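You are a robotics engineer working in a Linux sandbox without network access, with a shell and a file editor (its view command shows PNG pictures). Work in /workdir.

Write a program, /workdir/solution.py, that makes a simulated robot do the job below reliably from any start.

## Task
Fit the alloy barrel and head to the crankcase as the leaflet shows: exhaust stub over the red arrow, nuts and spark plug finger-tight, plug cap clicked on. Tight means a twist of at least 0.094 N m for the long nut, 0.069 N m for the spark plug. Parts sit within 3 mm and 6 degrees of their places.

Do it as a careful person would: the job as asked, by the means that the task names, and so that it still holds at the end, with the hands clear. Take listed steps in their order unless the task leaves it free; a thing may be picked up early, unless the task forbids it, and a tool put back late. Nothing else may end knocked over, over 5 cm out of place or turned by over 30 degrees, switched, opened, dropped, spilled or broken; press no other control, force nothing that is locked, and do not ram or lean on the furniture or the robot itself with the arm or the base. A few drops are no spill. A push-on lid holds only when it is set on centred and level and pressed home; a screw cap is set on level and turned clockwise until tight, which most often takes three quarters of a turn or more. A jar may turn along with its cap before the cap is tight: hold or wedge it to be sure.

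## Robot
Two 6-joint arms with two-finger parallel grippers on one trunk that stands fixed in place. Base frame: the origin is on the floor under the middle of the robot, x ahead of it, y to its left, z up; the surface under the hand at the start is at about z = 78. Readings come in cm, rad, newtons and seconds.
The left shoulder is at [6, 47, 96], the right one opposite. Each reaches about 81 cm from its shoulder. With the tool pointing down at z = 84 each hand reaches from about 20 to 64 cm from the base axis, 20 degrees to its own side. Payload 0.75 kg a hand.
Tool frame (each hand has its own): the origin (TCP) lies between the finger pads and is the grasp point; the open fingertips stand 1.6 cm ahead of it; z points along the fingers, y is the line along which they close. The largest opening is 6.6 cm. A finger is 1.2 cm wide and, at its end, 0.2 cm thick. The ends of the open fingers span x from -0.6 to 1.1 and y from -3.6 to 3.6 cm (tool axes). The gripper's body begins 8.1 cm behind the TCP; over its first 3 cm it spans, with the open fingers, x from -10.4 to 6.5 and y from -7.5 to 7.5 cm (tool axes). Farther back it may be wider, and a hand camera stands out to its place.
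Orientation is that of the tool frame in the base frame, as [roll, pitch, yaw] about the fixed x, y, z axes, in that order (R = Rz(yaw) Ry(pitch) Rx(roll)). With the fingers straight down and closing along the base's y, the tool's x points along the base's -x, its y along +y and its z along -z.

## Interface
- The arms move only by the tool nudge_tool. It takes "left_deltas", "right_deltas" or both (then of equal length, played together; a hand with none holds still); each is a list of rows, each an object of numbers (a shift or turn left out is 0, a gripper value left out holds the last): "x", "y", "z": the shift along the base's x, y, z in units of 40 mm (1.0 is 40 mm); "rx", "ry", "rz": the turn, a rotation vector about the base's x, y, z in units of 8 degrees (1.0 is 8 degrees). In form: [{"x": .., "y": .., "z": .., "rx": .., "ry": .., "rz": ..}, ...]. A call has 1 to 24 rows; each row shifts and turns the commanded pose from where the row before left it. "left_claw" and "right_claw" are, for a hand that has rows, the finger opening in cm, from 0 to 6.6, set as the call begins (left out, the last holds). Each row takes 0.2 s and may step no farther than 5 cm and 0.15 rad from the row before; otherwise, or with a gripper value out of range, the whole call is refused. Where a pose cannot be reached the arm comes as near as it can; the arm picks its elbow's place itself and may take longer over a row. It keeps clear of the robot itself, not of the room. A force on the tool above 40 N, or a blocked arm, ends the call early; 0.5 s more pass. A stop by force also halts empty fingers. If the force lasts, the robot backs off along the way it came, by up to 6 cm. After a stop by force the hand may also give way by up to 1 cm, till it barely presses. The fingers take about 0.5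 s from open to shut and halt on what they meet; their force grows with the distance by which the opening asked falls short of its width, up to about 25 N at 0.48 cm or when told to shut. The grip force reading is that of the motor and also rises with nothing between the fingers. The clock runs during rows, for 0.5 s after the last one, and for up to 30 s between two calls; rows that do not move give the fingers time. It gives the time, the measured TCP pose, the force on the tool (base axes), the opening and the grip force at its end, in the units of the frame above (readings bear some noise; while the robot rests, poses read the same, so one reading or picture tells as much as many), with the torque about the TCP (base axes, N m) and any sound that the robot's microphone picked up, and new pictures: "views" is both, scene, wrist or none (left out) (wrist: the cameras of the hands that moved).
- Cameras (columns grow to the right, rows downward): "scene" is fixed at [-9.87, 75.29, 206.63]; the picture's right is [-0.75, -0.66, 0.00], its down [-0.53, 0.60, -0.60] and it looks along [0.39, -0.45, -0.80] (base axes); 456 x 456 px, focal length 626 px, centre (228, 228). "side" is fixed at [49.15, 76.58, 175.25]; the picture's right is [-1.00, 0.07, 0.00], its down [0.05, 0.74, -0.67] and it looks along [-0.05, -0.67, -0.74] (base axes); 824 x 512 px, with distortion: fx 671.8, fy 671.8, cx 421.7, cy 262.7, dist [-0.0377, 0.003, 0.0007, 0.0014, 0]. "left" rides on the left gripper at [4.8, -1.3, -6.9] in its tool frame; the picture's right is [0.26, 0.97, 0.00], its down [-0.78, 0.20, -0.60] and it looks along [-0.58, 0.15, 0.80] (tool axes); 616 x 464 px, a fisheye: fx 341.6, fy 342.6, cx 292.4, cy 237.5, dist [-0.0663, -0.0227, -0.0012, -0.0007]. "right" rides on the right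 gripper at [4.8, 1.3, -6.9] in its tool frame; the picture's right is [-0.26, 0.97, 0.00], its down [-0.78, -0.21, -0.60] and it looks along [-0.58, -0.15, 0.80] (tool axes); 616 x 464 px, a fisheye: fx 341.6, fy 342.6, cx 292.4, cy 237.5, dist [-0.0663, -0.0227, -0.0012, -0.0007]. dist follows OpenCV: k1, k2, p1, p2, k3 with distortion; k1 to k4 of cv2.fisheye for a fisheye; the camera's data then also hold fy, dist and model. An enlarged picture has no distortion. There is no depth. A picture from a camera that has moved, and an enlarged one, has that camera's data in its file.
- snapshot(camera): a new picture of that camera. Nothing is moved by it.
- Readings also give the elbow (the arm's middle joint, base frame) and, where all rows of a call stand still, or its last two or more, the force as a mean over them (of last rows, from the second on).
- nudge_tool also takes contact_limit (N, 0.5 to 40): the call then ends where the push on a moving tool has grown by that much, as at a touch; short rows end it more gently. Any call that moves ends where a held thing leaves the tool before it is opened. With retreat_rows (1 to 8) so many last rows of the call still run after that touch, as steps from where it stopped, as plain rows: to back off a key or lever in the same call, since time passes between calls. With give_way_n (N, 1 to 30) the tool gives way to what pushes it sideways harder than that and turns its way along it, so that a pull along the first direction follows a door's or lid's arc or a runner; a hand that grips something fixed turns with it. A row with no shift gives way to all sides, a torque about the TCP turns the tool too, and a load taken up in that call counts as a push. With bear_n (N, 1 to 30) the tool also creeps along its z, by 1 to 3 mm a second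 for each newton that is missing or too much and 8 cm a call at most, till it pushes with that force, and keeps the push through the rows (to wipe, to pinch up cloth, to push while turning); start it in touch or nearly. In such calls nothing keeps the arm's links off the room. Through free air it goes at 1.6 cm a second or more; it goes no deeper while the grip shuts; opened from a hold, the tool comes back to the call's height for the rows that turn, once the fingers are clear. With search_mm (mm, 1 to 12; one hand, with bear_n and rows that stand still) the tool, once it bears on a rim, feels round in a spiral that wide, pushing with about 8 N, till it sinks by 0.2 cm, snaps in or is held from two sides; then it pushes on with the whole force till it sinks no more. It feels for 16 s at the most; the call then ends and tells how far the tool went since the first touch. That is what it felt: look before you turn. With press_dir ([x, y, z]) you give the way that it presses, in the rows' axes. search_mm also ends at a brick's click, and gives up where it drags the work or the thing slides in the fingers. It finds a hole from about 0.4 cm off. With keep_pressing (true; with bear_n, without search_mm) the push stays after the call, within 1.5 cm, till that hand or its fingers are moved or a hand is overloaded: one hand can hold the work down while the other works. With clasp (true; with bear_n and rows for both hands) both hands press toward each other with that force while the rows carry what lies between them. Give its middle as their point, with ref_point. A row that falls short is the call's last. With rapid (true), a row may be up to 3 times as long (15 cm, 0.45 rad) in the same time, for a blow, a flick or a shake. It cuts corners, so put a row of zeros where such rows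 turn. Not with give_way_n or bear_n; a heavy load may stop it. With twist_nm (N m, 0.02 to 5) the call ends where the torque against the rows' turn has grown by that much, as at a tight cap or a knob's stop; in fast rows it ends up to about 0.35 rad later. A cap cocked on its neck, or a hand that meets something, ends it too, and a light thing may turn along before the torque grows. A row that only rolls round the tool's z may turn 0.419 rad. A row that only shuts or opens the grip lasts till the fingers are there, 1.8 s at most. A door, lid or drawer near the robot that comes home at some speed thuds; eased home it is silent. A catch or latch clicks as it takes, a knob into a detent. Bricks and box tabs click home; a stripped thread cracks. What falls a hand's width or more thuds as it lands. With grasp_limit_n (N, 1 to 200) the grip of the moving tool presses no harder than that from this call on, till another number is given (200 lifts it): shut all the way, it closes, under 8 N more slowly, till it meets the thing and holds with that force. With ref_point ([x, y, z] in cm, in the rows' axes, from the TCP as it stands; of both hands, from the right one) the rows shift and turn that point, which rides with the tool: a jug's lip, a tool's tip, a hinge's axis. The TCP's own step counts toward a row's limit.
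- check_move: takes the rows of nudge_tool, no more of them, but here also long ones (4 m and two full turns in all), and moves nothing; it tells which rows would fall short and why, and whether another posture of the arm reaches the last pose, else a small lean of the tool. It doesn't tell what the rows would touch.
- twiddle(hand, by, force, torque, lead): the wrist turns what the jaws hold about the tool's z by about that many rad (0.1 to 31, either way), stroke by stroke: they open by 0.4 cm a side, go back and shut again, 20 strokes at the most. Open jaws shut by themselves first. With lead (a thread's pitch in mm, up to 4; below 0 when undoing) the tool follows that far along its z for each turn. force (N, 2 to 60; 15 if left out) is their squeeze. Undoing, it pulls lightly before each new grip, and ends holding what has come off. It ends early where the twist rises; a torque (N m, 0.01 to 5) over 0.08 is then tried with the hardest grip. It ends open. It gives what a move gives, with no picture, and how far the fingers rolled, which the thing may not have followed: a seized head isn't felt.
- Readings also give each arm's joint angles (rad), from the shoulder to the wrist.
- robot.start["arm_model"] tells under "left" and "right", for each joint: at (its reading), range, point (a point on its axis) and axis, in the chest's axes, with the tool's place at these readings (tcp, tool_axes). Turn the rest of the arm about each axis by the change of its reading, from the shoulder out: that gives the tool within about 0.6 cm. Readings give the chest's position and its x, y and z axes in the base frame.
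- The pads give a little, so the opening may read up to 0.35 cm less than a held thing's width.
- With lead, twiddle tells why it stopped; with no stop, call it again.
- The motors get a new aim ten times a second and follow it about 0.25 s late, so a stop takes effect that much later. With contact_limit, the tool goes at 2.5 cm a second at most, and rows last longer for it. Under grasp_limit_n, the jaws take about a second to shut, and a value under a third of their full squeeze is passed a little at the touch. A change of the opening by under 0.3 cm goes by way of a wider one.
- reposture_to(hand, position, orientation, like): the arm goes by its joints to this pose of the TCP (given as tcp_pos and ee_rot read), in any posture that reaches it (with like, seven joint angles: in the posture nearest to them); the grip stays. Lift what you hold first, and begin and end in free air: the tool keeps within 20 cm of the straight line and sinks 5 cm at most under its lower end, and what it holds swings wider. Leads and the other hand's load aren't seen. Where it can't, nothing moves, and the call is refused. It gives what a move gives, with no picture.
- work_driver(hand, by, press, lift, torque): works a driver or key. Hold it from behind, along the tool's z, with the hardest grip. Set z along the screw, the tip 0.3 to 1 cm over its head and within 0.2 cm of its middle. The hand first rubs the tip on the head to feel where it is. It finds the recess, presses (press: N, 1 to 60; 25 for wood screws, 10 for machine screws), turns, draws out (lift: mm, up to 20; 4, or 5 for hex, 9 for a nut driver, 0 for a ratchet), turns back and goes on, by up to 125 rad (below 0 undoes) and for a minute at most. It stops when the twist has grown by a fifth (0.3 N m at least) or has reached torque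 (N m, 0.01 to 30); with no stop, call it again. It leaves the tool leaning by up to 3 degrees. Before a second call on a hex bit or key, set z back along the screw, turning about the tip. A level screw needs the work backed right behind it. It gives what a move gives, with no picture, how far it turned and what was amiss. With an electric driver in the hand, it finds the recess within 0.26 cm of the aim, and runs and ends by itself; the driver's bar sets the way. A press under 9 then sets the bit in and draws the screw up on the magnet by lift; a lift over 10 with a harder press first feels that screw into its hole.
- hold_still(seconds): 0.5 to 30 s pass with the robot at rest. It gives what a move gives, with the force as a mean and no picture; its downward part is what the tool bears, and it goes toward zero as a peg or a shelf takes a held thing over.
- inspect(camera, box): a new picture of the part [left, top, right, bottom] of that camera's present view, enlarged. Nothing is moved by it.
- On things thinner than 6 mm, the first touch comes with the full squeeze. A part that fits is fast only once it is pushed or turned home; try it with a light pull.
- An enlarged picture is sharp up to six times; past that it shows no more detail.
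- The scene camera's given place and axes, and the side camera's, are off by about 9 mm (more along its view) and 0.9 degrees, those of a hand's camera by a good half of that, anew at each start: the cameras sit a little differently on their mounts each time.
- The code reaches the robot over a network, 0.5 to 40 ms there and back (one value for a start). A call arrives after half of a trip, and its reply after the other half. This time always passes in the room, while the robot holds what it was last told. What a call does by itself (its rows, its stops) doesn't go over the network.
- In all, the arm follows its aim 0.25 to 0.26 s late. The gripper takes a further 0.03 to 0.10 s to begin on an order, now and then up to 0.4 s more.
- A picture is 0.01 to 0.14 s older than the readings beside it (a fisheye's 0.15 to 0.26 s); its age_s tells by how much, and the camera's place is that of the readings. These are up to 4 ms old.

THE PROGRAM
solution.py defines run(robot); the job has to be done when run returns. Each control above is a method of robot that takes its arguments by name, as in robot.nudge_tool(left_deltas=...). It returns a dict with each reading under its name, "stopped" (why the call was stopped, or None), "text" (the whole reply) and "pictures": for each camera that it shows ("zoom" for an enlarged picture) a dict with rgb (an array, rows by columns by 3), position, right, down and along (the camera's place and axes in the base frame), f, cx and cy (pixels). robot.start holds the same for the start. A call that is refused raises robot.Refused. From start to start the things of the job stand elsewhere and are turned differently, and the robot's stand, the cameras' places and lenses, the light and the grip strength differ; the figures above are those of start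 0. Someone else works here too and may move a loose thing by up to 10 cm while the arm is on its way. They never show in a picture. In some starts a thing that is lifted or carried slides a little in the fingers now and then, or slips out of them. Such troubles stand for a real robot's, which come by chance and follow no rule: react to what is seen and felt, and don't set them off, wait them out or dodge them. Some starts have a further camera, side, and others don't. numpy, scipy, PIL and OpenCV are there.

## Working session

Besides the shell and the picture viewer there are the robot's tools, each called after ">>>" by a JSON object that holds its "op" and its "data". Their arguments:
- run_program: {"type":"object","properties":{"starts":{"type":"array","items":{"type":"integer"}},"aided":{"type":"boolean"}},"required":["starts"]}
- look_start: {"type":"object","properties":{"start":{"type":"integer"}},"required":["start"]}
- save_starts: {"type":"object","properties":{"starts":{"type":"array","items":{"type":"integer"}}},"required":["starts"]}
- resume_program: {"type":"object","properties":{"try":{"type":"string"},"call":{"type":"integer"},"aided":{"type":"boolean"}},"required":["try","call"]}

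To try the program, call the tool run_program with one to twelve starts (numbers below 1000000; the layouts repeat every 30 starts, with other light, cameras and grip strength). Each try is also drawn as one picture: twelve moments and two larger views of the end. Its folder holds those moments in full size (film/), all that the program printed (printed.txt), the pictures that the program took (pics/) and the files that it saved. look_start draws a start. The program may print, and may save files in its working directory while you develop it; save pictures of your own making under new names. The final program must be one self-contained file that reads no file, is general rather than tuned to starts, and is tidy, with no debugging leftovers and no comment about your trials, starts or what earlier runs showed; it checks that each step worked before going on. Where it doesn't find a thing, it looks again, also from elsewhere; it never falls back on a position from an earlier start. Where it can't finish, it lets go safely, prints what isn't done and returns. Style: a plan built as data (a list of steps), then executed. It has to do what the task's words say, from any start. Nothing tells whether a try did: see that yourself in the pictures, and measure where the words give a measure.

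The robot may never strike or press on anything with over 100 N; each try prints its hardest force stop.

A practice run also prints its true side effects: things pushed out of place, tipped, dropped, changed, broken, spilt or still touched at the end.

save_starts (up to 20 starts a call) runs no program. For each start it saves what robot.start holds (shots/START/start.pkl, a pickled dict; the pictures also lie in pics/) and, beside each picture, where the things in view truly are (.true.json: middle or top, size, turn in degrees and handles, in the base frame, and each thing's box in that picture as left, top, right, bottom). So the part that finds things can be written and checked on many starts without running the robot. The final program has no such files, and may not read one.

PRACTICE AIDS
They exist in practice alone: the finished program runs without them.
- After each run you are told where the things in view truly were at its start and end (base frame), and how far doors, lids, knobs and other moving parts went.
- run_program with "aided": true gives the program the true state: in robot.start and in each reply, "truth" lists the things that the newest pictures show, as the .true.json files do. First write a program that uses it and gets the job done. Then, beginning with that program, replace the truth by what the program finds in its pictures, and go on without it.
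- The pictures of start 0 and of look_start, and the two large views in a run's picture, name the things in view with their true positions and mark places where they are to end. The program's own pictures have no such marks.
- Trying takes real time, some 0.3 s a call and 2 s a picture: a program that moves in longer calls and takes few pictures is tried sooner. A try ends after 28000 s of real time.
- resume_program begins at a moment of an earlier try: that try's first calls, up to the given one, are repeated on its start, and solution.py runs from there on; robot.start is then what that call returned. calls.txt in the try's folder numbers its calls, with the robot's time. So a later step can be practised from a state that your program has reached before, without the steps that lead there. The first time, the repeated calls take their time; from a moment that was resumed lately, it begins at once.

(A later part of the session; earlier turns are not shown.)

```bash
cd /workdir && cat src/a_geom.py src/b_arm.py
```

```text
import collections
import functools
import itertools
import math

import cv2
import numpy as np
from scipy.sparse.csgraph import dijkstra
from scipy.spatial import ConvexHull

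cv2.setNumThreads(1)

# ---------------------------------------------------------------- geometry (cm, rad)

DEG = np.pi / 180
EX, EY, EZ = np.eye(3)
norm = np.linalg.norm


def unit(v):
    v = np.asarray(v, float)
    return v / np.maximum(norm(v, axis=-1, keepdims=True), 1e-12)


def wrap(angle, period=2 * np.pi):
    return (angle + period / 2) % period - period / 2


def shift(x, y=None, z=None):
    pose = np.eye(4)
    pose[:3, 3] = x if y is None else (x, y, z)
    return pose


def turn(vector):
    pose = np.eye(4)
    pose[:3, :3] = cv2.Rodrigues(np.asarray(vector, float))[0]
    return pose


def turn_of(pose):
    """The rotation vector of a pose."""
    r = pose[:3, :3]
    sine = np.array([r[2, 1] - r[1, 2], r[0, 2] - r[2, 0], r[1, 0] - r[0, 1]]) / 2
    angle = np.arctan2(norm(sine), (np.trace(r) - 1) / 2)
    return unit(sine) * angle if angle < 3 else cv2.Rodrigues(r.copy())[0].ravel()


def inv(pose):
    out = np.eye(4)
    out[:3, :3] = pose[:3, :3].T
    out[:3, 3] = -pose[:3, 3] @ pose[:3, :3]
    return out


def apply(pose, points):
    return np.asarray(points, float) @ pose[:3, :3].T + pose[:3, 3]


def pose_of(six):
    """The pose with this shift and rotation vector."""
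    pose = turn(six[3:])
    pose[:3, 3] = six[:3]
    return pose


def six_of(pose):
    return np.r_[pose[:3, 3], turn_of(pose)]


def moved(pose, six):
    """A pose after a shift, and a turn about its own origin, both in base axes."""
    out = turn(six[3:]) @ pose
    out[:3, 3] = pose[:3, 3] + six[:3]
    return out


def spun(pose, angle, point):
    """A pose after a turn about the upright through a point."""
    return shift(point) @ turn(EZ * angle) @ shift(-point) @ pose


def flat(x, y, z, yaw=0.0):
    return pose_of([x, y, z, 0, 0, yaw])


def frame(origin, z, x):
    """The pose at origin with this z axis, and its x axis as near to x as can be."""
    pose = shift(origin)
    pose[:3, 2] = unit(z)
    pose[:3, 1] = unit(np.cross(z, x))
    pose[:3, 0] = np.cross(pose[:3, 1], pose[:3, 2])
    return pose


def blend(a, b, part):
    """The pose that lies this part of the way from a to b."""
    return moved(a, part * np.r_[(b - a)[:3, 3], turn_of(b @ inv(a))])


def apart(a, b):
    """Distance and angle between two poses."""
    return norm(a[:3, 3] - b[:3, 3]), norm(turn_of(inv(a) @ b))


def yaw_of(pose):
    return np.arctan2(pose[1, 0], pose[0, 0])


def tilt_of(pose):
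    return np.arccos(np.clip(pose[2, 2], -1, 1))


def ring(radius, count=24, centre=(0, 0), start=0.0):
    angles = start + np.arange(count) * 2 * np.pi / count
    return np.c_[np.cos(angles), np.sin(angles)] * radius + centre


def rectangle(half_x, half_y, radius=0.0, centre=(0, 0), steps=5):
    """The outline of a rectangle with round corners."""
    points = []
    for k, (sx, sy) in enumerate([(1, 1), (-1, 1), (-1, -1), (1, -1)]):
        for angle in (k + np.linspace(0, 1, steps + 1 if radius else 1)) * np.pi / 2:
            points.append([sx * (half_x - radius) + radius * np.cos(angle),
                           sy * (half_y - radius) + radius * np.sin(angle)])
    return np.array(points) + centre


def at_height(outline, z):
    return np.c_[outline, np.full(len(outline), z)]


class Shape:
    """A rigid thing: points on its edges and round flanks, and convex solids that fill it."""

    def __init__(self, spacing):
        self.spacing = spacing
        self.edges = np.zeros((0, 6))     # point, tangent
        self.flanks = np.zeros((0, 8))    # point on the axis, axis, radius, slope
        self.planes = np.zeros((0, 4))    # of all solids; inside is negative
        self.firsts = []                  # each solid's first plane
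        self.solids = []                  # each solid's corners

    def _along(self, length):
        count = max(1, int(length / self.spacing + 0.37))
        return (np.arange(count)[:, None] + 0.5) / count

    def line(self, a, b):
        a, b = np.asarray(a, float), np.asarray(b, float)
        points = a + self._along(norm(b - a)) * (b - a)
        self.edges = np.r_[self.edges, np.c_[points, np.tile(unit(b - a), (len(points), 1))]]
        return self

    def loop(self, outline, z):
        points = at_height(outline, z)
        for a, b in zip(points, np.roll(points, -1, axis=0)):
            self.line(a, b)
        return self

    def circle(self, radius, z, centre=(0, 0)):
        spokes = ring(1, max(14, int(2 * np.pi * radius / self.spacing)))
        tangents = at_height(spokes[:, ::-1] * [-1, 1], 0)
        self.edges = np.r_[self.edges, np.c_[at_height(spokes * radius + centre, z), tangents]]
        return self

    def solid(self, corners):
        planes = np.unique(ConvexHull(corners).equations.round(6), axis=0)
        self.firsts.append(len(self.planes))
        self.planes = np.r_[self.planes, planes]
        self.solids.append(corners)
        return self

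    def prism(self, outline, z0, z1):
        return self.solid(np.r_[at_height(outline, z0), at_height(outline, z1)])

    def cone(self, r0, z0, r1, z1, centre=(0, 0)):
        part = self._along(z1 - z0)
        rows = np.tile([*centre, z0, 0, 0, 1, r0, (r1 - r0) / (z1 - z0)], (len(part), 1))
        rows[:, [2, 6]] += part * [z1 - z0, r1 - r0]
        self.flanks = np.r_[self.flanks, rows]
        sides = 8 if max(r0, r1) < 0.4 else 14
        return self.solid(np.r_[at_height(ring(r0, sides, centre), z0),
                                at_height(ring(r1, sides, centre), z1)])

    def add(self, other, pose):
        """Joins another shape, placed at pose, to this one."""
        r, e, f = pose[:3, :3].T, other.edges, other.flanks
        self.edges = np.r_[self.edges, np.c_[apply(pose, e[:, :3]), e[:, 3:] @ r]]
        self.flanks = np.r_[self.flanks, np.c_[apply(pose, f[:, :3]), f[:, 3:6] @ r, f[:, 6:]]]
        self.firsts += [len(self.planes) + k for k in other.firsts]
        self.planes = np.r_[self.planes, other.planes @ inv(pose)]
        self.solids += [apply(pose, corners) for corners in other.solids]
        return self

    def hides(self, points, eye, grow=-0.015):
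        """Which of the points cannot be seen from the eye, all in the shape's own frame."""
        start = (points @ self.planes[:, :3].T + self.planes[:, 3] - grow).astype(np.float32)
        rate = ((eye - points) @ self.planes[:, :3].T).astype(np.float32)
        cross = -start / np.where(rate == 0, np.float32(1e-9), rate)
        enter = np.maximum.reduceat(np.where(rate < 0, cross, 0), self.firsts, axis=1)
        leave = np.minimum.reduceat(np.where(rate < 0, 1, cross), self.firsts, axis=1)
        return (np.maximum(enter, 0) < np.minimum(leave, 1)).any(axis=1)

    def gap(self, points):
        """About how far each point lies outside the shape; negative inside."""
        outside = points @ self.planes[:, :3].T + self.planes[:, 3]
        return np.maximum.reduceat(outside, self.firsts, axis=1).min(axis=1)

    def outline(self, eye):
        """Points and tangents of the edges and silhouettes that are seen from the eye."""
        centre, axis, radius, slope = np.split(self.flanks, [3, 6, 7], axis=1)
        height = ((eye - centre) * axis).sum(axis=1, keepdims=True)
        radial = eye - centre - height * axis
        cosine = (radius + slope * height) / np.maximum(norm(radial, axis=1, keepdims=True), 1e-9)
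        sine = np.sqrt(np.maximum(0, 1 - cosine ** 2))
        rows = [self.edges]
        for side in (1, -1):
            spoke = cosine * unit(radial) + side * sine * np.cross(axis, unit(radial))
            rows.append(np.c_[centre + radius * spoke, axis + slope * spoke][sine[:, 0] > 0.1])
        rows = np.concatenate(rows)
        rows = rows[~self.hides(rows[:, :3], eye)]
        return rows[:, :3], rows[:, 3:]
# ---------------------------------------------------------------- the arms

UPPER_ARM, ELBOW_CRANK, FOREARM, HAND_LENGTH = 30.0, 5.955, 30.0, 19.96
LINKS = [(0, 0, 0), (0, 0, 0), (ELBOW_CRANK, 0, UPPER_ARM), (0, 0, FOREARM), (0, 0, 0),
         (0, 0, HAND_LENGTH)]
JOINT_AXES = [2, 1, 1, 2, 1, 2]
LOWEST = np.array([-2.9, -1.4, 0.5, -2.0, 0.25, -2.95])
HIGHEST = np.array([2.9, 1.17, 2.6, 2.0, 2.1, 2.95])
PLAY = np.array([0.001, 0.009, 0.004, 0.001, 0.001, 0.001])     # by which friction holds a joint back
FULL_OPENING = 6.6
ROW_KEYS, ROW_UNITS = ("x", "y", "z", "rx", "ry", "rz"), np.repeat([4, 8 * DEG], 3)


class Setback(Exception):
    """Something did not go as planned, and may be tried again."""


def link_poses(q):
    """The poses of the six links, from the shoulder; the last is the tool's."""
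    poses, pose = [], np.eye(4)
    for angle, offset, axis in zip(q, LINKS, JOINT_AXES):
        c, s, (x, y, z) = math.cos(angle), math.sin(angle), offset
        pose = pose @ np.array([[c, -s, 0, x], [s, c, 0, y], [0, 0, 1, z], [0, 0, 0, 1]] if axis == 2
                               else [[c, 0, s, x], [0, 1, 0, y], [-s, 0, c, z], [0, 0, 0, 1]])
        poses.append(pose)
    return poses


def joint_rates(q, point=(0, 0, 0)):
    """How a point of the tool shifts, and the tool turns, with each joint (base axes)."""
    poses = link_poses(q)
    axes = np.array([pose[:3, k] for pose, k in zip(poses, JOINT_AXES)])
    levers = apply(poses[-1], point) - np.array([pose[:3, 3] for pose in poses])
    return np.c_[np.cross(axes, levers), axes].T


def joints_for(pose):
    """The elbow-up joint angles for a tool pose given from the shoulder, or None."""
    x, y, z = pose[:3, 3] - HAND_LENGTH * pose[:3, 2]
    upper, crank = math.hypot(UPPER_ARM, ELBOW_CRANK), math.atan2(ELBOW_CRANK, UPPER_ARM)
    cosine = (x * x + y * y + z * z - upper ** 2 - FOREARM ** 2) / (2 * upper * FOREARM)
    if abs(cosine) >= 1:
        return None
    bend = math.acos(cosine)
    lean = (math.atan2(math.hypot(x, y), z)
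            - math.atan2(FOREARM * math.sin(bend), upper + FOREARM * cosine))
    q = [math.atan2(y, x), lean - crank, bend + crank]
    r = link_poses(q)[-1][:3, :3].T @ pose[:3, :3]
    return np.array(q + [math.atan2(r[1, 2], r[0, 2]), math.acos(max(-1, min(r[2, 2], 1))),
                         math.atan2(r[2, 1], -r[2, 0])])


def lens_pixels(picture, local):
    """Where points, given in a hand camera's axes, lie in its fisheye picture."""
    angle = np.arctan2(norm(local[:, :2], axis=1), local[:, 2])[:, None]
    angle = np.minimum(angle, 1.3)
    bent = angle * (1 + sum(k * angle ** (2 * i + 2) for i, k in enumerate(picture["dist"])))
    return unit(local[:, :2]) * bent * [picture["f"], picture["fy"]] + [picture["cx"], picture["cy"]]


class Arm:
    """One arm: its readings, the errors that they bear, and its plain moves."""

    def __init__(self, robot, side):
        self.robot, self.side = robot, side
        self.outward = 1 if side == "left" else -1
        self.shoulder = np.add(robot.start["chest position"],
                               robot.start["arm_model"][side]["point"][1])
        self.errors = np.zeros(15)        # joint offsets, shift of the stand, pose of the camera
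        self.slack = np.zeros(6)          # where each joint's aim lies within its play
        self.drag = self.pushed = 0.0     # the upward force in a free descent, and beyond that at its end
        self.steady = False               # whether it has come to rest for a picture
        self.held = self.pinch = None     # the thing in the fingers, and how it was taken
        self.grip = None                  # its pose in the tool
        self.take(robot.start)
        self.aim = link_poses(self.q)[-1]  # the commanded pose
        self.lens = robot.start["pictures"][side]
        self.mount = inv(self.tool()) @ frame(self.lens["position"], self.lens["along"],
                                              self.lens["right"])

    def take(self, reply):
        """Notes the readings of a reply; the tool's place refines the coarse joint angles."""
        def reading(name):
            return np.array(reply[f"{self.side}_{name}"], float)
        q = np.delete(reading("joint angles"), 2) * np.where(np.equal(JOINT_AXES, 2), -self.outward, 1)
        roll, pitch, yaw = reading("ee_rot")
        tool = link_poses(q)[-1]
        miss = np.r_[reading("tcp_pos") - self.shoulder - tool[:3, 3],
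                     turn_of(turn(EZ * yaw) @ turn(EY * pitch) @ turn(EX * roll) @ inv(tool))]
        weights = np.array([0.07, 0.07, 0.07, 1, 1, 1])
        rates = joint_rates(q) * weights[:, None]
        self.q = q + np.linalg.solve(rates.T @ rates + np.eye(6), rates.T @ (miss * weights))
        self.force = reading("mean force" if f"{self.side}_mean force" in reply else "wrist_force")
        self.opening = float(reading("gripper_width"))
        self.reply = reply

    def stand(self):
        return shift(self.shoulder + self.errors[6:9])

    def tool(self, q=None):
        return self.stand() @ link_poses((self.q if q is None else q) + self.errors[:6])[-1]

    def eye(self):
        """The camera's pose in the tool."""
        return pose_of(self.errors[9:]) @ self.mount

    def rates(self, point=(0, 0, 0), q=None):
        return joint_rates((self.q if q is None else q) + self.errors[:6], point)

    def solve(self, pose, leeway=0.0):
        """The joint readings at which the tool truly has this pose, or None."""
        q = joints_for(inv(self.stand()) @ pose)
        if q is None:
            return None
        q -= self.errors[:6]
        return q if (q > LOWEST - leeway).all() and (q < HIGHEST + leeway).all() else None

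    def bearing(self, point):
        return math.atan2(point[1] - self.shoulder[1], point[0] - self.shoulder[0])

    def leaning(self, point, lean=0.0, roll=0.0, sway=0.0):
        """The tool's pose at a point: downward, but leaning away from the shoulder and sideways."""
        return (shift(point) @ turn(EZ * self.bearing(point)) @ turn(EX * sway)
                @ turn(EY * (np.pi - lean)) @ turn(EZ * roll))

    def command(self, poses, claw=None, **options):
        """Shifts and turns the commanded pose by the steps between these poses, one a row."""
        steps = [np.r_[(b - a)[:3, 3], turn_of(b @ inv(a))] for a, b in zip(poses, poses[1:])]
        rows = [dict(zip(ROW_KEYS, (step / ROW_UNITS).round(6).tolist())) for step in steps]
        for step in steps:
            self.aim = moved(self.aim, step)
        self.steady = claw is None and not np.any(np.round(steps, 6))
        stop_expected = bool(options)
        if claw is not None:
            options[f"{self.side}_claw"] = float(np.clip(claw, 0, FULL_OPENING))
        for first in range(0, len(rows), 24):
            self.take(self.robot.nudge_tool(**{f"{self.side}_deltas": rows[first:first + 24]},
                                            **options))
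            if self.reply["stopped"]:
                self.restart()
                if stop_expected:
                    return
                raise Setback(f"the {self.side} arm was stopped: {self.reply['stopped']}")

    def restart(self):
        """Notes that the robot has set its aim to where the tool is."""
        self.aim, self.slack, self.steady = link_poses(self.q)[-1], np.zeros(6), False

    def send(self, goals, **options):
        """Moves through these joint angles, one a row, taking up the play of joints that turn back."""
        last, poses = self.q, [link_poses(self.q + self.slack)[-1]]
        for goal in goals:
            self.slack, last = np.clip(self.slack + 2 * (goal - last), -PLAY, PLAY), goal
            poses.append(link_poses(goal + self.slack)[-1])
        self.command(poses, **options)

    def stay(self, rows=1, **options):
        self.send([self.q] * rows, **options)

    def jaws(self, opening):
        if opening == 0 or abs(opening - self.opening) > 0.1:
            self.stay(3, claw=opening)

    def lead(self):
        """By how much the commanded pose is shifted and turned from the tool."""
        tool = link_poses(self.q)[-1]
        return np.r_[(self.aim - tool)[:3, 3], turn_of(self.aim @ inv(tool))]

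    def ease(self, lead):
        """Takes a push off the tool, by going back to the lead that it had before."""
        goal = moved(link_poses(self.q)[-1], lead)
        self.command([blend(self.aim, goal, part) for part in np.linspace(0, 1, 4)])

    def follow(self, path, speed=18.0, **options):
        """Moves along a path of joint angles, at most this fast (cm/s), easing in and out."""
        corners = np.array([self.q] + list(path))
        dense = np.concatenate([np.linspace(a, b, int(np.abs(b - a).max() / 0.05) + 1, endpoint=False)
                                for a, b in zip(corners, corners[1:])] + [corners[-1:]])
        poses = [link_poses(q)[-1] for q in dense]
        steps = np.array([apart(a, b) for a, b in zip(poses, poses[1:])]) / [0.2 * speed, 0.118]
        steps = np.maximum(steps.max(axis=1), np.abs(np.diff(dense, axis=0)).max(axis=1) / 0.2)
        gone = np.r_[0, np.cumsum(steps + 1e-9)]
        for count in itertools.count(1):
            paces = np.minimum(1, 0.5 * np.minimum(np.arange(count) + 1, count - np.arange(count)))
            if paces.sum() >= gone[-1]:
                break
        marks = np.cumsum(paces) / paces.sum() * gone[-1]
        self.send(np.array([np.interp(marks, gone, joint) for joint in dense.T]).T, **options)

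    def line(self, start, end, leeway=0.0):
        """The joint angles along the straight way between two poses, or None."""
        length, angle = apart(start, end)
        parts = np.linspace(0, 1, int(max(length / 1.5, angle / 0.15)) + 2)[1:]
        path = [self.solve(blend(start, end, part), leeway) for part in parts]
        if any(q is None for q in path) or np.abs(np.diff(path, axis=0)).max(initial=0) > 1:
            return None
        return path

    def straight(self, pose, speed=8.0, **options):
        path = self.line(self.tool(), pose, leeway=0.05)
        if path is None:
            raise Setback(f"the {self.side} arm cannot reach far enough")
        self.follow(path, speed, **options)

    def lift(self, by, speed=8.0):
        self.straight(shift(0, 0, by) @ self.tool(), speed)

    def poise(self, pose, within, point=(0, 0, 0), tries=12):
        """Comes down to a pose, noting what force the joints' friction feigns, and settles there."""
        self.straight(pose, 5.0)
        self.drag = self.force[2]
        self.settle(pose, within, point, tries)

    def sink(self, height, push=7.0):
        """Goes straight down to a height, or till something holds it up with this force (N), which
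        it then takes off again. Tells how far above the height it is left."""
        left, lead = self.tool()[2, 3] - height, self.lead()
        for _ in range(30):
            if left < 0.04:
                break
            step, before = np.clip(max(min(left, 0.6), left / 3), 0.15, 1.2), left
            self.lift(-step, 3.0)
            left = self.tool()[2, 3] - height
            if self.force[2] < self.drag + 3:
                lead = self.lead()
            elif self.force[2] > self.drag + push * (1 if before - left < 0.5 * step else 1.6):
                break
        self.pushed = self.force[2] - self.drag
        if self.pushed > 4:
            self.ease(lead)
        return left

    def settle(self, pose, within=0.06, point=(0, 0, 0), tries=12):
        """Works against the joints' friction till a point of the tool is this near to its goal.
        The last millimetres sideways are left to the wrist, whose joints stick least."""
        for attempt in range(tries):
            tool = self.tool()
            miss = np.r_[apply(pose, point) - apply(tool, point), turn_of(pose @ inv(tool))]
            rough = abs(miss[2]) > 0.1 + within + 0.03 * attempt or norm(miss[3:]) > (
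                0.008 + 0.06 * within + 0.002 * attempt)
            if not rough and norm(miss[:2]) < within:
                return True
            step, rates = np.zeros(6), self.rates(point)
            if rough or norm(miss[:2]) > 0.3:
                step = np.linalg.solve(rates, miss)
            else:
                step[3:5] = np.linalg.solve(rates[:2, 3:5], miss[:2]) * 0.6
            self.follow([self.q + step * min(1, 0.15 / np.abs(step).max())], speed=8.0)
        return False

    def look(self, points, margin):
        """An enlarged picture, by this hand's camera, of some points and a margin round them;
        None if they are out of view."""
        if not self.steady:
            self.stay()
        camera = self.tool() @ self.eye()
        local = apply(inv(camera), np.atleast_2d(points))
        pixels, size = lens_pixels(self.lens, local), np.array(self.lens["rgb"].shape[1::-1])
        inside = ((pixels > 0) & (pixels < size)).all(axis=1)
        if not inside.any():
            return None
        low, high = pixels[inside].min(axis=0), pixels[inside].max(axis=0)
        half = (high - low).max() / 2 + np.arctan(margin / norm(local.mean(axis=0))) * self.lens["f"]
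        half = np.clip(half, 35, 190)
        middle = np.clip((low + high) / 2, half, size - half)
        box = np.r_[middle - half, middle + half].round().astype(int).tolist()
        picture = self.robot.inspect(camera=self.side, box=box)["pictures"]["zoom"]
        return View(picture, camera, [(fingers(self.opening), self.tool())])
```

```bash
cd /workdir && cat src/c_fit.py src/d_shapes.py src/e_kinds.py
```

```text
# ---------------------------------------------------------------- fitting shapes to pictures

class View:
    """An undistorted picture, its camera's pose, and the things that may hide others in it."""

    def __init__(self, picture, pose, screens=()):
        self.rgb = picture["rgb"]
        self.f = picture["f"]
        self.centre = np.array([picture["cx"], picture["cy"]]) - 0.5
        self.size = np.array(self.rgb.shape[1::-1])
        self.pose = pose
        self.screens = list(screens)
        self.tones = cv2.GaussianBlur(100 * np.log(self.rgb.astype(np.float32) + 40), (0, 0), 0.9)
        self._slopes = {}

    def project(self, points):
        local = apply(inv(self.pose), points)
        return local[..., :2] / np.maximum(local[..., 2:], 0.1) * self.f + self.centre

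    def rays(self, pixels):
        return unit(at_height((np.atleast_2d(pixels) - self.centre) / self.f, 1)) @ self.pose[:3, :3].T

    def on_level(self, pixels, z):
        """Where the rays through these pixels meet the level z."""
        rays, eye = self.rays(pixels), self.pose[:3, 3]
        return eye + rays * (z - eye[2]) / np.minimum(rays[:, 2:], -0.02)

    def shows(self, points, screens=()):
        pixels = self.project(points)
        shown = ((pixels > 3) & (pixels < self.size - 4)).all(axis=1)
        for shape, pose in self.screens + list(screens):
            if shown.any():
                back = inv(pose)
                shown[shown] = ~shape.hides(apply(back, points[shown]),
                                            apply(back, self.pose[:3, 3]), grow=0.06)
        return shown

    def outline(self, shape, pose, screens=()):
        """The shape's visible edge points (own frame), their pixels and the edges' normals."""
        points, tangents = shape.outline(apply(inv(pose), self.pose[:3, 3]))
        shown = self.shows(apply(pose, points), screens)
        points, tangents = points[shown], tangents[shown]
        pixels = self.project(apply(pose, points))
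        along = unit(self.project(apply(pose, points + 0.01 * tangents)) - pixels)
        return points, pixels, along[:, ::-1] * [-1, 1]

    def sample(self, image, pixels):
        return cv2.remap(image, pixels.astype(np.float32), None, cv2.INTER_LINEAR,
                         borderMode=cv2.BORDER_REPLICATE)

    def edges_near(self, pixels, normals, reach):
        """Offsets along the normals, and strengths (0 to 1), of the picture's edges nearby."""
        steps = np.arange(-reach - 2, reach + 3)
        comb = pixels[:, None] + steps[:, None] * normals[:, None]
        side = normals[:, None, ::-1] * [-1.5, 1.5]
        tones = sum(self.sample(self.tones, comb + k * side) for k in (-1, 0, 1)) / 3
        slope = norm(tones[:, 2:] - tones[:, :-2], axis=2) / 2
        before, here, after = slope[:, :-2], slope[:, 1:-1], slope[:, 2:]
        peak = (here > before) & (here >= after) & (here > 1.2)
        offsets = steps[2:-2] + 0.5 * (after - before) / np.maximum(2 * here - before - after, 1e-6)
        return np.where(peak, offsets, 0), peak * here ** 2 / (here ** 2 + 25)

    def slopes(self, scale):
        """For eight directions, how clear an edge across that direction each pixel shows."""
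        if scale not in self._slopes:
            small = cv2.resize(self.tones, None, fx=1 / scale, fy=1 / scale,
                               interpolation=cv2.INTER_AREA)
            gx, gy = (cv2.Sobel(small, -1, *d) / 8 for d in ((1, 0), (0, 1)))
            xx, xy, yy = (gx * gx).sum(axis=2), (gx * gy).sum(axis=2), (gy * gy).sum(axis=2)
            power = xx + yy + 1e-6
            angles = np.arange(8, dtype=np.float32)[:, None, None] * np.float32(np.pi / 4)
            agree = (np.cos(angles) * (xx - yy) + np.sin(angles) * 2 * xy) / power
            self._slopes[scale] = (np.maximum(agree, 0) ** 2 - 0.2) * power / (power + 20) / 0.8
        return self._slopes[scale]

    def best_shift(self, pixels, normals, reach, scale):
        """The shift, within reach pixels, that lays an outline best on edges, and its score."""
        slopes, r = self.slopes(scale), int(np.ceil(reach / scale))
        slopes = np.pad(slopes, ((0, 0), (r, r + 1), (r, r + 1)))
        cells = np.round((pixels + 0.5) / scale - 0.5).astype(int)
        bins = np.round(np.arctan2(normals[:, 1], normals[:, 0]) * 8 / np.pi).astype(int) % 8
        total = np.zeros((2 * r + 1, 2 * r + 1), np.float32)
        for (x, y), k in zip(cells, bins):
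            total += slopes[k, y:y + 2 * r + 1, x:x + 2 * r + 1]
        _, score, _, where = cv2.minMaxLoc(total)
        return (np.array(where) - r) * scale, score / max(len(cells), 1)


class Fit:
    """A fitted pose, its information matrix (own frame), and how many edge points agree."""

    def __init__(self, pose, information=None, share=0.0, count=0):
        self.pose, self.information, self.share, self.count = pose, information, share, count


def doubt(pose, place, tilt, yaw=None, height=None, about=(0, 0, 0)):
    """Information matrix (own frame) of a pose known this well (cm, degrees) at one of its points."""
    spread = np.r_[place, place, place if height is None else height,
                   np.array([tilt, tilt, tilt if yaw is None else yaw]) * DEG]
    to_base = np.kron(np.eye(2), pose[:3, :3])
    to_base[:3, 3:] = pose[:3, :3] @ np.cross(np.eye(3), about).T
    return to_base.T @ np.diag(spread ** -2.0) @ to_base


def slide_onto(view, shape, pose, reach, grain=0.15, level=False, screens=()):
    """Moves a pose across the view, by up to reach cm, to where its outline meets most edges."""
    points, pixels, normals = view.outline(shape, pose, screens)
    if len(points) < 12:
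        return pose, 0.0
    middle = apply(pose, points.mean(axis=0))
    per_cm = view.f / max(apply(inv(view.pose), middle)[2], 1)
    step, score = view.best_shift(pixels, normals, min(reach * per_cm, 300),
                                  int(np.clip(round(grain * per_cm), 1, 12)))
    if level:
        moved = view.on_level(view.project(middle) + step, middle[2])[0] - middle
    else:
        moved = view.pose[:3, :2] @ step / per_cm
    return shift(moved) @ pose, score


def edge_rates(view, pose, points, normals):
    """How far (pixels) each edge point moves along its normal with each of the pose's freedoms."""
    relative = inv(view.pose) @ pose
    local = apply(relative, points)
    depth = local[:, 2:]
    rate = np.c_[normals, -(normals * local[:, :2] / depth).sum(axis=1)] * view.f / depth
    rate = rate @ relative[:3, :3]
    return np.c_[rate, np.cross(points, rate)]


def fit_shape(views, shape, pose, prior, reach=0.3, screens=(), mean=None):
    """Refines a pose, at most reach cm off, till the shape's outline lies on the pictures' edges."""
    mean = pose if mean is None else mean
    fit = Fit(pose)
    for width in (reach, reach / 2, reach / 4, reach / 8, 0):
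        rates, offsets, strengths, sigmas = [], [], [], []
        for view in views:
            points, pixels, normals = view.outline(shape, pose, screens)
            if len(points) < 8:
                continue
            rate = edge_rates(view, pose, points, normals)
            sigma = np.clip(max(width / 2, 0.015) * np.median(norm(rate[:, :3], axis=1)), 0.8, 20)
            offset, strength = view.edges_near(pixels, normals, int(2.5 * sigma + 2))
            best = np.argsort(-strength, axis=1)[:, :5]
            rates.append(rate)
            offsets.append(np.take_along_axis(offset, best, axis=1))
            strengths.append(np.take_along_axis(strength, best, axis=1))
            sigmas.append(np.full((len(points), 1), sigma))
        if not rates:
            return Fit(pose)
        rate, offset, strength, sigma = map(np.concatenate, (rates, offsets, strengths, sigmas))
        step, drift = np.zeros(6), six_of(inv(mean) @ pose)
        for _ in range(6):
            near = np.exp(-0.5 * ((offset - (rate @ step)[:, None]) / sigma) ** 2)
            match = strength * near
            match /= match.sum(axis=1, keepdims=True) + 0.1
            information = rate.T @ (rate * match.sum(axis=1, keepdims=True) / sigma ** 2)
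            pull = rate.T @ (match * offset / sigma ** 2).sum(axis=1)
            step = np.linalg.solve(information + prior, pull - prior @ drift)
        pose = pose @ pose_of(step)
        agree = ((near > 0.3) & (strength > 0.12)).any(axis=1)
        fit = Fit(pose, information, agree.mean(), agree.sum())
    return fit
# ---------------------------------------------------------------- shapes of the hand and the parts

TABLE, BOARD_TOP = 78.0, 79.2
BOARD_HALF = np.array([13.5, 31.5])
PEGS = [(-9, y, 0.3, 0.9) for y in (-7.5, -2.5, 2.5, 7.5)] + [(-5, 27.5, 0.6, 1.2), (4.5, 27.5, 1.35, 1.4)]
RISERS = [(-7.8, 14.5), (-7.8, 20.5), (6, 14.2), (6, 19.8)]
RISER_HEIGHT = 0.8
LEAFLET = np.array([[x, y, z] for x, z in ((14.6, -1.2), (24.4, 25.5), (35, -1.2)) for y in (0, 48)])
FOOT_HALF = np.array([7.46, 6.77])
STUDS = rectangle(2.8, 2.8)
PLATE_TOP, DECK, STUD_TOP = 1.09, 10.75, 20.1
TIP = 1.6               # the fingertips, ahead of the tool's origin


def finger_corners(opening, depth):
    """The four corners of one finger's cross-section, this far behind its tip."""
    inner, outer = 0.106 * depth, min(0.165 + 0.458 * depth, 2.1 + 0.106 * depth)
    back, front = max(-0.15 - 0.369 * depth, -2.8), 0.856 + 0.192 * depth + 0.5 * (depth > 5.5)
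    return np.array([[x, opening / 2 + y, TIP - depth] for x in (back, front) for y in (inner, outer)])


def fingers(opening):
    shape = Shape(0.12)
    for mirror in ([1, 1, 1], [1, -1, 1]):
        tip, middle, knee, root = (finger_corners(opening, d) * mirror for d in (0, 4, 5, 7.5))
        shape.solid(np.r_[tip, knee]).solid(np.r_[knee, root])
        shape.line(tip[0], tip[2]).line(tip[1], tip[3]).line(tip[2], tip[3])
        for k in (0, 3):
            shape.line(tip[k], middle[k])
    return shape


@functools.lru_cache(64)
def hand_balls(opening, outward):
    """Balls (middle, radius) that cover the hand, its body with some room to spare."""
    balls = [[x, y, -10, 2.5] for x in (-1.6, 1.6) for y in np.linspace(-6, 6, 7)]
    balls += [[5.4, -1.4 * outward, -7.8, 2.2], [-8.2, 0, -13, 4.1], [-4.5, 0, -13, 2.6]]
    balls += [[0, 0, z, 4.0] for z in (-13.5, -17, -20)]
    for depth in (0, 0.5, 1, 1.6, 2.3, 3.1, 4, 5, 6, 7, 8.3):
        a, b, c, d = finger_corners(opening, depth)
        count = int(norm(a - c) / 0.9) + 2
        for x, y, z in np.r_[np.linspace(a, c, count), np.linspace(b, d, count)]:
            balls += [[x, y, z, 0.04 * depth], [x, -y, z, 0.04 * depth]]
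    return np.array(balls)


def plate(half, corner, z0, z1, bore=None):
    """A square plate with round corners and a hole for each stud."""
    shape = Shape(0.3).loop(rectangle(half, half, corner), z1)
    for stud in STUDS:
        shape.circle(0.39, z1, stud)
    if bore:
        shape.circle(bore, z1)
    return shape.prism(rectangle(half, half, corner, steps=3), z0, z1)


def gasket_shape(half, corner, bore):
    shape, rim, hole = Shape(0.3), rectangle(half, half, corner, steps=3), ring(bore, 16, start=np.pi / 16)
    shape.edges = plate(half, corner, 0, 0.1, bore).edges
    for k in range(16):
        shape.prism(np.r_[rim[[k - 1, k]], hole[[k - 1, k]]], 0, 0.1)
    return shape


def hexagon(across, z0, z1):
    """A hexagon with two flats facing along y."""
    corners = ring(across / 3 ** 0.5, 6)
    shape = Shape(0.12).loop(corners, z0).loop(corners, z1).prism(corners, z0, z1)
    for corner in corners:
        shape.line([*corner, z0], [*corner, z1])
    return shape


def fixtures_shape():
    """What stands on and round the parts board, from the middle of the board's top."""
    shape = Shape(1.0)
    for x, y, radius, height in PEGS:
        shape.prism(ring(radius, 6, (x, y)), 0, height)
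    for centre in RISERS:
        shape.prism(rectangle(1.9, 0.65, centre=centre), 0, RISER_HEIGHT)
    for xs, ys, top in [((-28, -3), (-73, -53), 13),      # vice
                        ((11, 32), (-65, -42), -0.6),     # rag
                        ((24, 60), (-73, 0), 22)]:        # tins and bottles
        shape.prism(np.array(list(itertools.product(xs, ys))), -2, top)
    return shape.solid(LEAFLET)


def workplace_shape():
    board, table = rectangle(*BOARD_HALF), rectangle(39, 82, centre=(21, 9))
    return fixtures_shape().loop(board, 0).prism(board, -2, 0).prism(table, -8, TABLE - BOARD_TOP)


def crankcase_shape():
    foot, deck = rectangle(*FOOT_HALF), rectangle(3.9, 3.9, 1.0)
    shape = Shape(0.35).loop(foot, PLATE_TOP).loop(foot, 0.22).prism(foot, 0.22, PLATE_TOP)
    shape.loop(np.array([[1.655, -4.74], [-1.655, -4.74], [0, -6.58]]), PLATE_TOP)
    for bolt in rectangle(6.4, 5.7):
        shape.circle(0.39, 1.37, bolt)
    shape.prism(rectangle(3.5, 4.2), PLATE_TOP, 6.79).prism(rectangle(3.9, 3.9, 1.0, steps=3), 6.79, DECK)
    shape.loop(deck, DECK).loop(deck, 6.79).circle(2.52, DECK)
    shape.cone(1.99, DECK, 1.99, 14.2).prism(ring(1.6, 10), 14.2, 14.9)
    for stud in STUDS:
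        shape.cone(0.258, DECK, 0.258, STUD_TOP - 0.18, stud).circle(0.19, STUD_TOP - 0.08, stud)
    for side in (1, -1):
        shaft = Shape(0.2).cone(0.75, 4.8, 0.59, 6.19).circle(0.59, 6.19).prism(ring(1.6, 8), 3, 4.8)
        shape.add(shaft, frame([0, 0, 5.05], side * EX, EZ))
    return shape


def barrel_shape():
    shape = plate(4.67, 1.55, 7.67, 8.0, bore=2.06)
    for z in 2.87 + 0.718 * np.arange(7):
        shape.add(Shape(0.6).loop(rectangle(4.68, 4.68, 1.55), z + 0.08), np.eye(4))
        shape.prism(rectangle(4.68, 4.68, 1.55, steps=3), z - 0.08, z + 0.08)
    flange = rectangle(3.95, 3.95, 1.1, steps=3)
    shape.loop(flange, 1.38).prism(flange, 1.38, 2.02).prism(ring(3.3, 8), 2, 7.7)
    stub = Shape(0.15).cone(1.34, 5.0, 1.34, 6.89).circle(1.34, 6.89).prism(ring(1.34, 10), 3, 5)
    return shape.prism(ring(2.4, 12), 0, 1.4).add(stub, frame([0, 0, 4.14], -EY, EX))


def head_shape():
    shape = plate(4.695, 1.6, 0, 1.147).loop(rectangle(4.695, 4.695, 1.6), 0)
    shape.cone(1.066, 1.147, 1.066, 1.784).circle(1.066, 1.784).circle(0.53, 1.784)
    fins = [(x, side * 3.145, 1.425) for x in (-1.295, 0, 1.295) for side in (1, -1)]
    fins += [(side * x, 0, half) for x, half in ((2.8, 1.49), (4.347, 3.285)) for side in (1, -1)]
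    for x, y, half in fins:
        outline = rectangle(0.116, half, centre=(x, y))
        shape.loop(outline, 2.94).prism(outline, 1.147, 2.94)
    return shape


def nut_shape():
    return hexagon(1.3, 0, 3.0).circle(0.34, 0).circle(0.34, 3.0)


def plug_shape():
    shape = hexagon(1.6, 1.87, 2.85).cone(0.49, 0, 0.49, 1.25).cone(0.79, 1.25, 0.79, 1.87).circle(0.79, 1.25)
    shape.cone(0.56, 2.85, 0.56, 5.3).circle(0.56, 2.85).cone(0.56, 5.3, 0.45, 5.7).circle(0.45, 5.7)
    return shape.cone(0.28, 5.7, 0.28, 6.3).circle(0.25, 6.38)


def cap_shape():
    shape = Shape(0.12).cone(1.1, 0, 1.1, 0.85).circle(1.1, 0.02).circle(1.1, 0.85)
    shape.cone(1.1, 0.85, 0.95, 1.1).circle(0.95, 1.1).cone(0.95, 1.1, 0.95, 4.0)
    return shape.cone(0.95, 4.0, 0.5, 4.97).circle(0.5, 4.97)
# ---------------------------------------------------------------- kinds of things, and how to hold them

Pinch = collections.namedtuple("Pinch", "pose width opening cost final")
LYING = turn(EX * np.pi / 2)


def pinches(point, yaws, width, spare, pitches, final=None, cost=0.0, pad=(0.35, 0.15)):
    """Tool poses in a thing's frame. The fingers close along y on a point and pitch about that line,
    and the whole is turned by each yaw (degrees). pad is where on the fingers, sideways and from
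    their tips, the point comes to lie. With a pitch up to final the thing can be mounted."""
    return [Pinch(turn(EZ * yaw * DEG) @ shift(point) @ turn(EZ * flip) @ turn(EY * (np.pi + pitch * DEG))
                  @ shift(-pad[0], 0, pad[1] - TIP), width, min(width + 2 * spare, FULL_OPENING),
                  cost + abs(pitch) / 150, final is not None and abs(pitch) <= final)
            for yaw in yaws for flip in (0, np.pi) for pitch in pitches]


def rod_pinches(width, height, middle, end):
    """Ways to hold a small upright part: along its axis with the fingertips at a height, or anyhow."""
    flats, between, pitches = (0, 60, 120), (20, 40, 80, 100, 140, 160), range(-105, 106, 15)
    return (pinches([0, 0, height], flats, width, 0.8, [0], final=0, pad=(0, 0))
            + pinches([0, 0, middle], flats, width, 0.8, pitches)
            + pinches([0, 0, middle], between + (90,), width, 0.8, pitches, cost=0.3)
            + pinches([0, 0, middle], flats + (90,), width, 0.4, pitches, cost=1.0)
            + [p._replace(pose=shift(0, 0, end / 2) @ inv(LYING) @ p.pose)
               for p in pinches([0, 0, 0], [0], end, 0.6, range(-45, 46, 15), cost=2.5) if end < 5])


def gasket_pinches(rim, bore):
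    """By one web, with a finger in the bore; the fingertips reach below it where there is room."""
    return [pinch for below, cost in ((0.4, 0.0), (-0.02, 1.0))
            for pinch in pinches([0, (rim + bore) / 2, -below], range(0, 360, 90), rim - bore, 0.55,
                                 range(-40, 41, 10), final=20, cost=cost, pad=(0.35, 0))]


def stud_pinches():
    """By the root of a stud, from outside."""
    around = pinches([0, 0, DECK + 1.8], range(0, 180, 15), 0.55, 0.7, (30, -30, 38, -38, 46, -46, 54, -54),
                     pad=(0.35, 1.0))
    return [pinch._replace(pose=shift(*stud, 0) @ pinch.pose, cost=unit(pinch.pose[:2, 2]) @ unit(stud))
            for stud in STUDS for pinch in around if unit(pinch.pose[:2, 2]) @ unit(stud) < -0.4]


class Kind:
    """A sort of thing: its shape, the turn after which it looks alike, and how it is held and rests.
    Its bulk is what fingers meet: the shape, and a disc (radius, bottom, top) where it has a rim."""

    def __init__(self, name, shape, period=360, colour=None, holds=(), foot=0.0, lying=None, rim=None):
        self.name, self.shape, self.period, self.colour = name, shape, period * DEG, colour
        self.holds, self.foot = holds, foot
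        self.bulk = Shape(1.0).add(shape, np.eye(4))
        if rim:
            self.bulk.prism(ring(rim[0] + 0.1, 20), *rim[1:])
        corners = np.concatenate(shape.solids)
        self.height = corners[:, 2].max()
        self.radius = norm(corners[:, :2], axis=1).max()
        self.middle = EZ * self.height / 2
        self.size = norm(corners - self.middle, axis=1).max()
        self.rests = [np.eye(4)] + ([] if lying is None else [shift(0, 0, lying) @ LYING @ shift(-self.middle)])
        points = np.concatenate(self.bulk.solids + [shape.edges[:, :3]])
        self.skin = points[np.unique(points // 0.8, axis=0, return_index=True)[1]]


FIXTURES = fixtures_shape()
WORKPLACE = Kind("board", workplace_shape())
CRANKCASE = Kind("crankcase", crankcase_shape(), 360, "blue", stud_pinches())
BASE_GASKET = Kind("base gasket", gasket_shape(3.891, 0.99, 2.551), 90, "green",
                   gasket_pinches(4.85, 2.55), foot=4.9, rim=(4.85, 0, 0.1))
HEAD_GASKET = Kind("copper head gasket", gasket_shape(3.585, 0.8, 2.096), 90, "copper",
                   gasket_pinches(4.55, 2.1), foot=4.6, rim=(4.55, 0, 0.1))
BARREL = Kind("alloy barrel", barrel_shape(), 360, "metal", foot=3.2, rim=(5.65, 1.4, 8.0),
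              holds=pinches([0, 3.82, 6.3], range(0, 360, 90), 3.65, 0.8, range(-40, 41, 10), final=20))
HEAD = Kind("cylinder head", head_shape(), 180, "metal", foot=5.7, rim=(5.65, 0, 1.15),
            holds=pinches([0, 0, 2.05], [90], 5.83, 0.5, range(-40, 41, 10), final=20))
NUT = Kind("long nut", nut_shape(), 60, "brass", rod_pinches(1.4, 1.5, 1.6, 3.0), foot=1.5, lying=0.65)
PLUG = Kind("spark plug", plug_shape(), 60, "metal", rod_pinches(1.12, 3.3, 3.6, 6.3), foot=1.5, lying=0.8)
CAP = Kind("plug cap", cap_shape(), 0, "red", rod_pinches(1.9, 2.4, 2.2, 5.0), foot=1.8, lying=1.0)
PARTS = [BASE_GASKET, HEAD_GASKET, BARREL, HEAD, NUT, NUT, NUT, NUT, PLUG, CAP]
```

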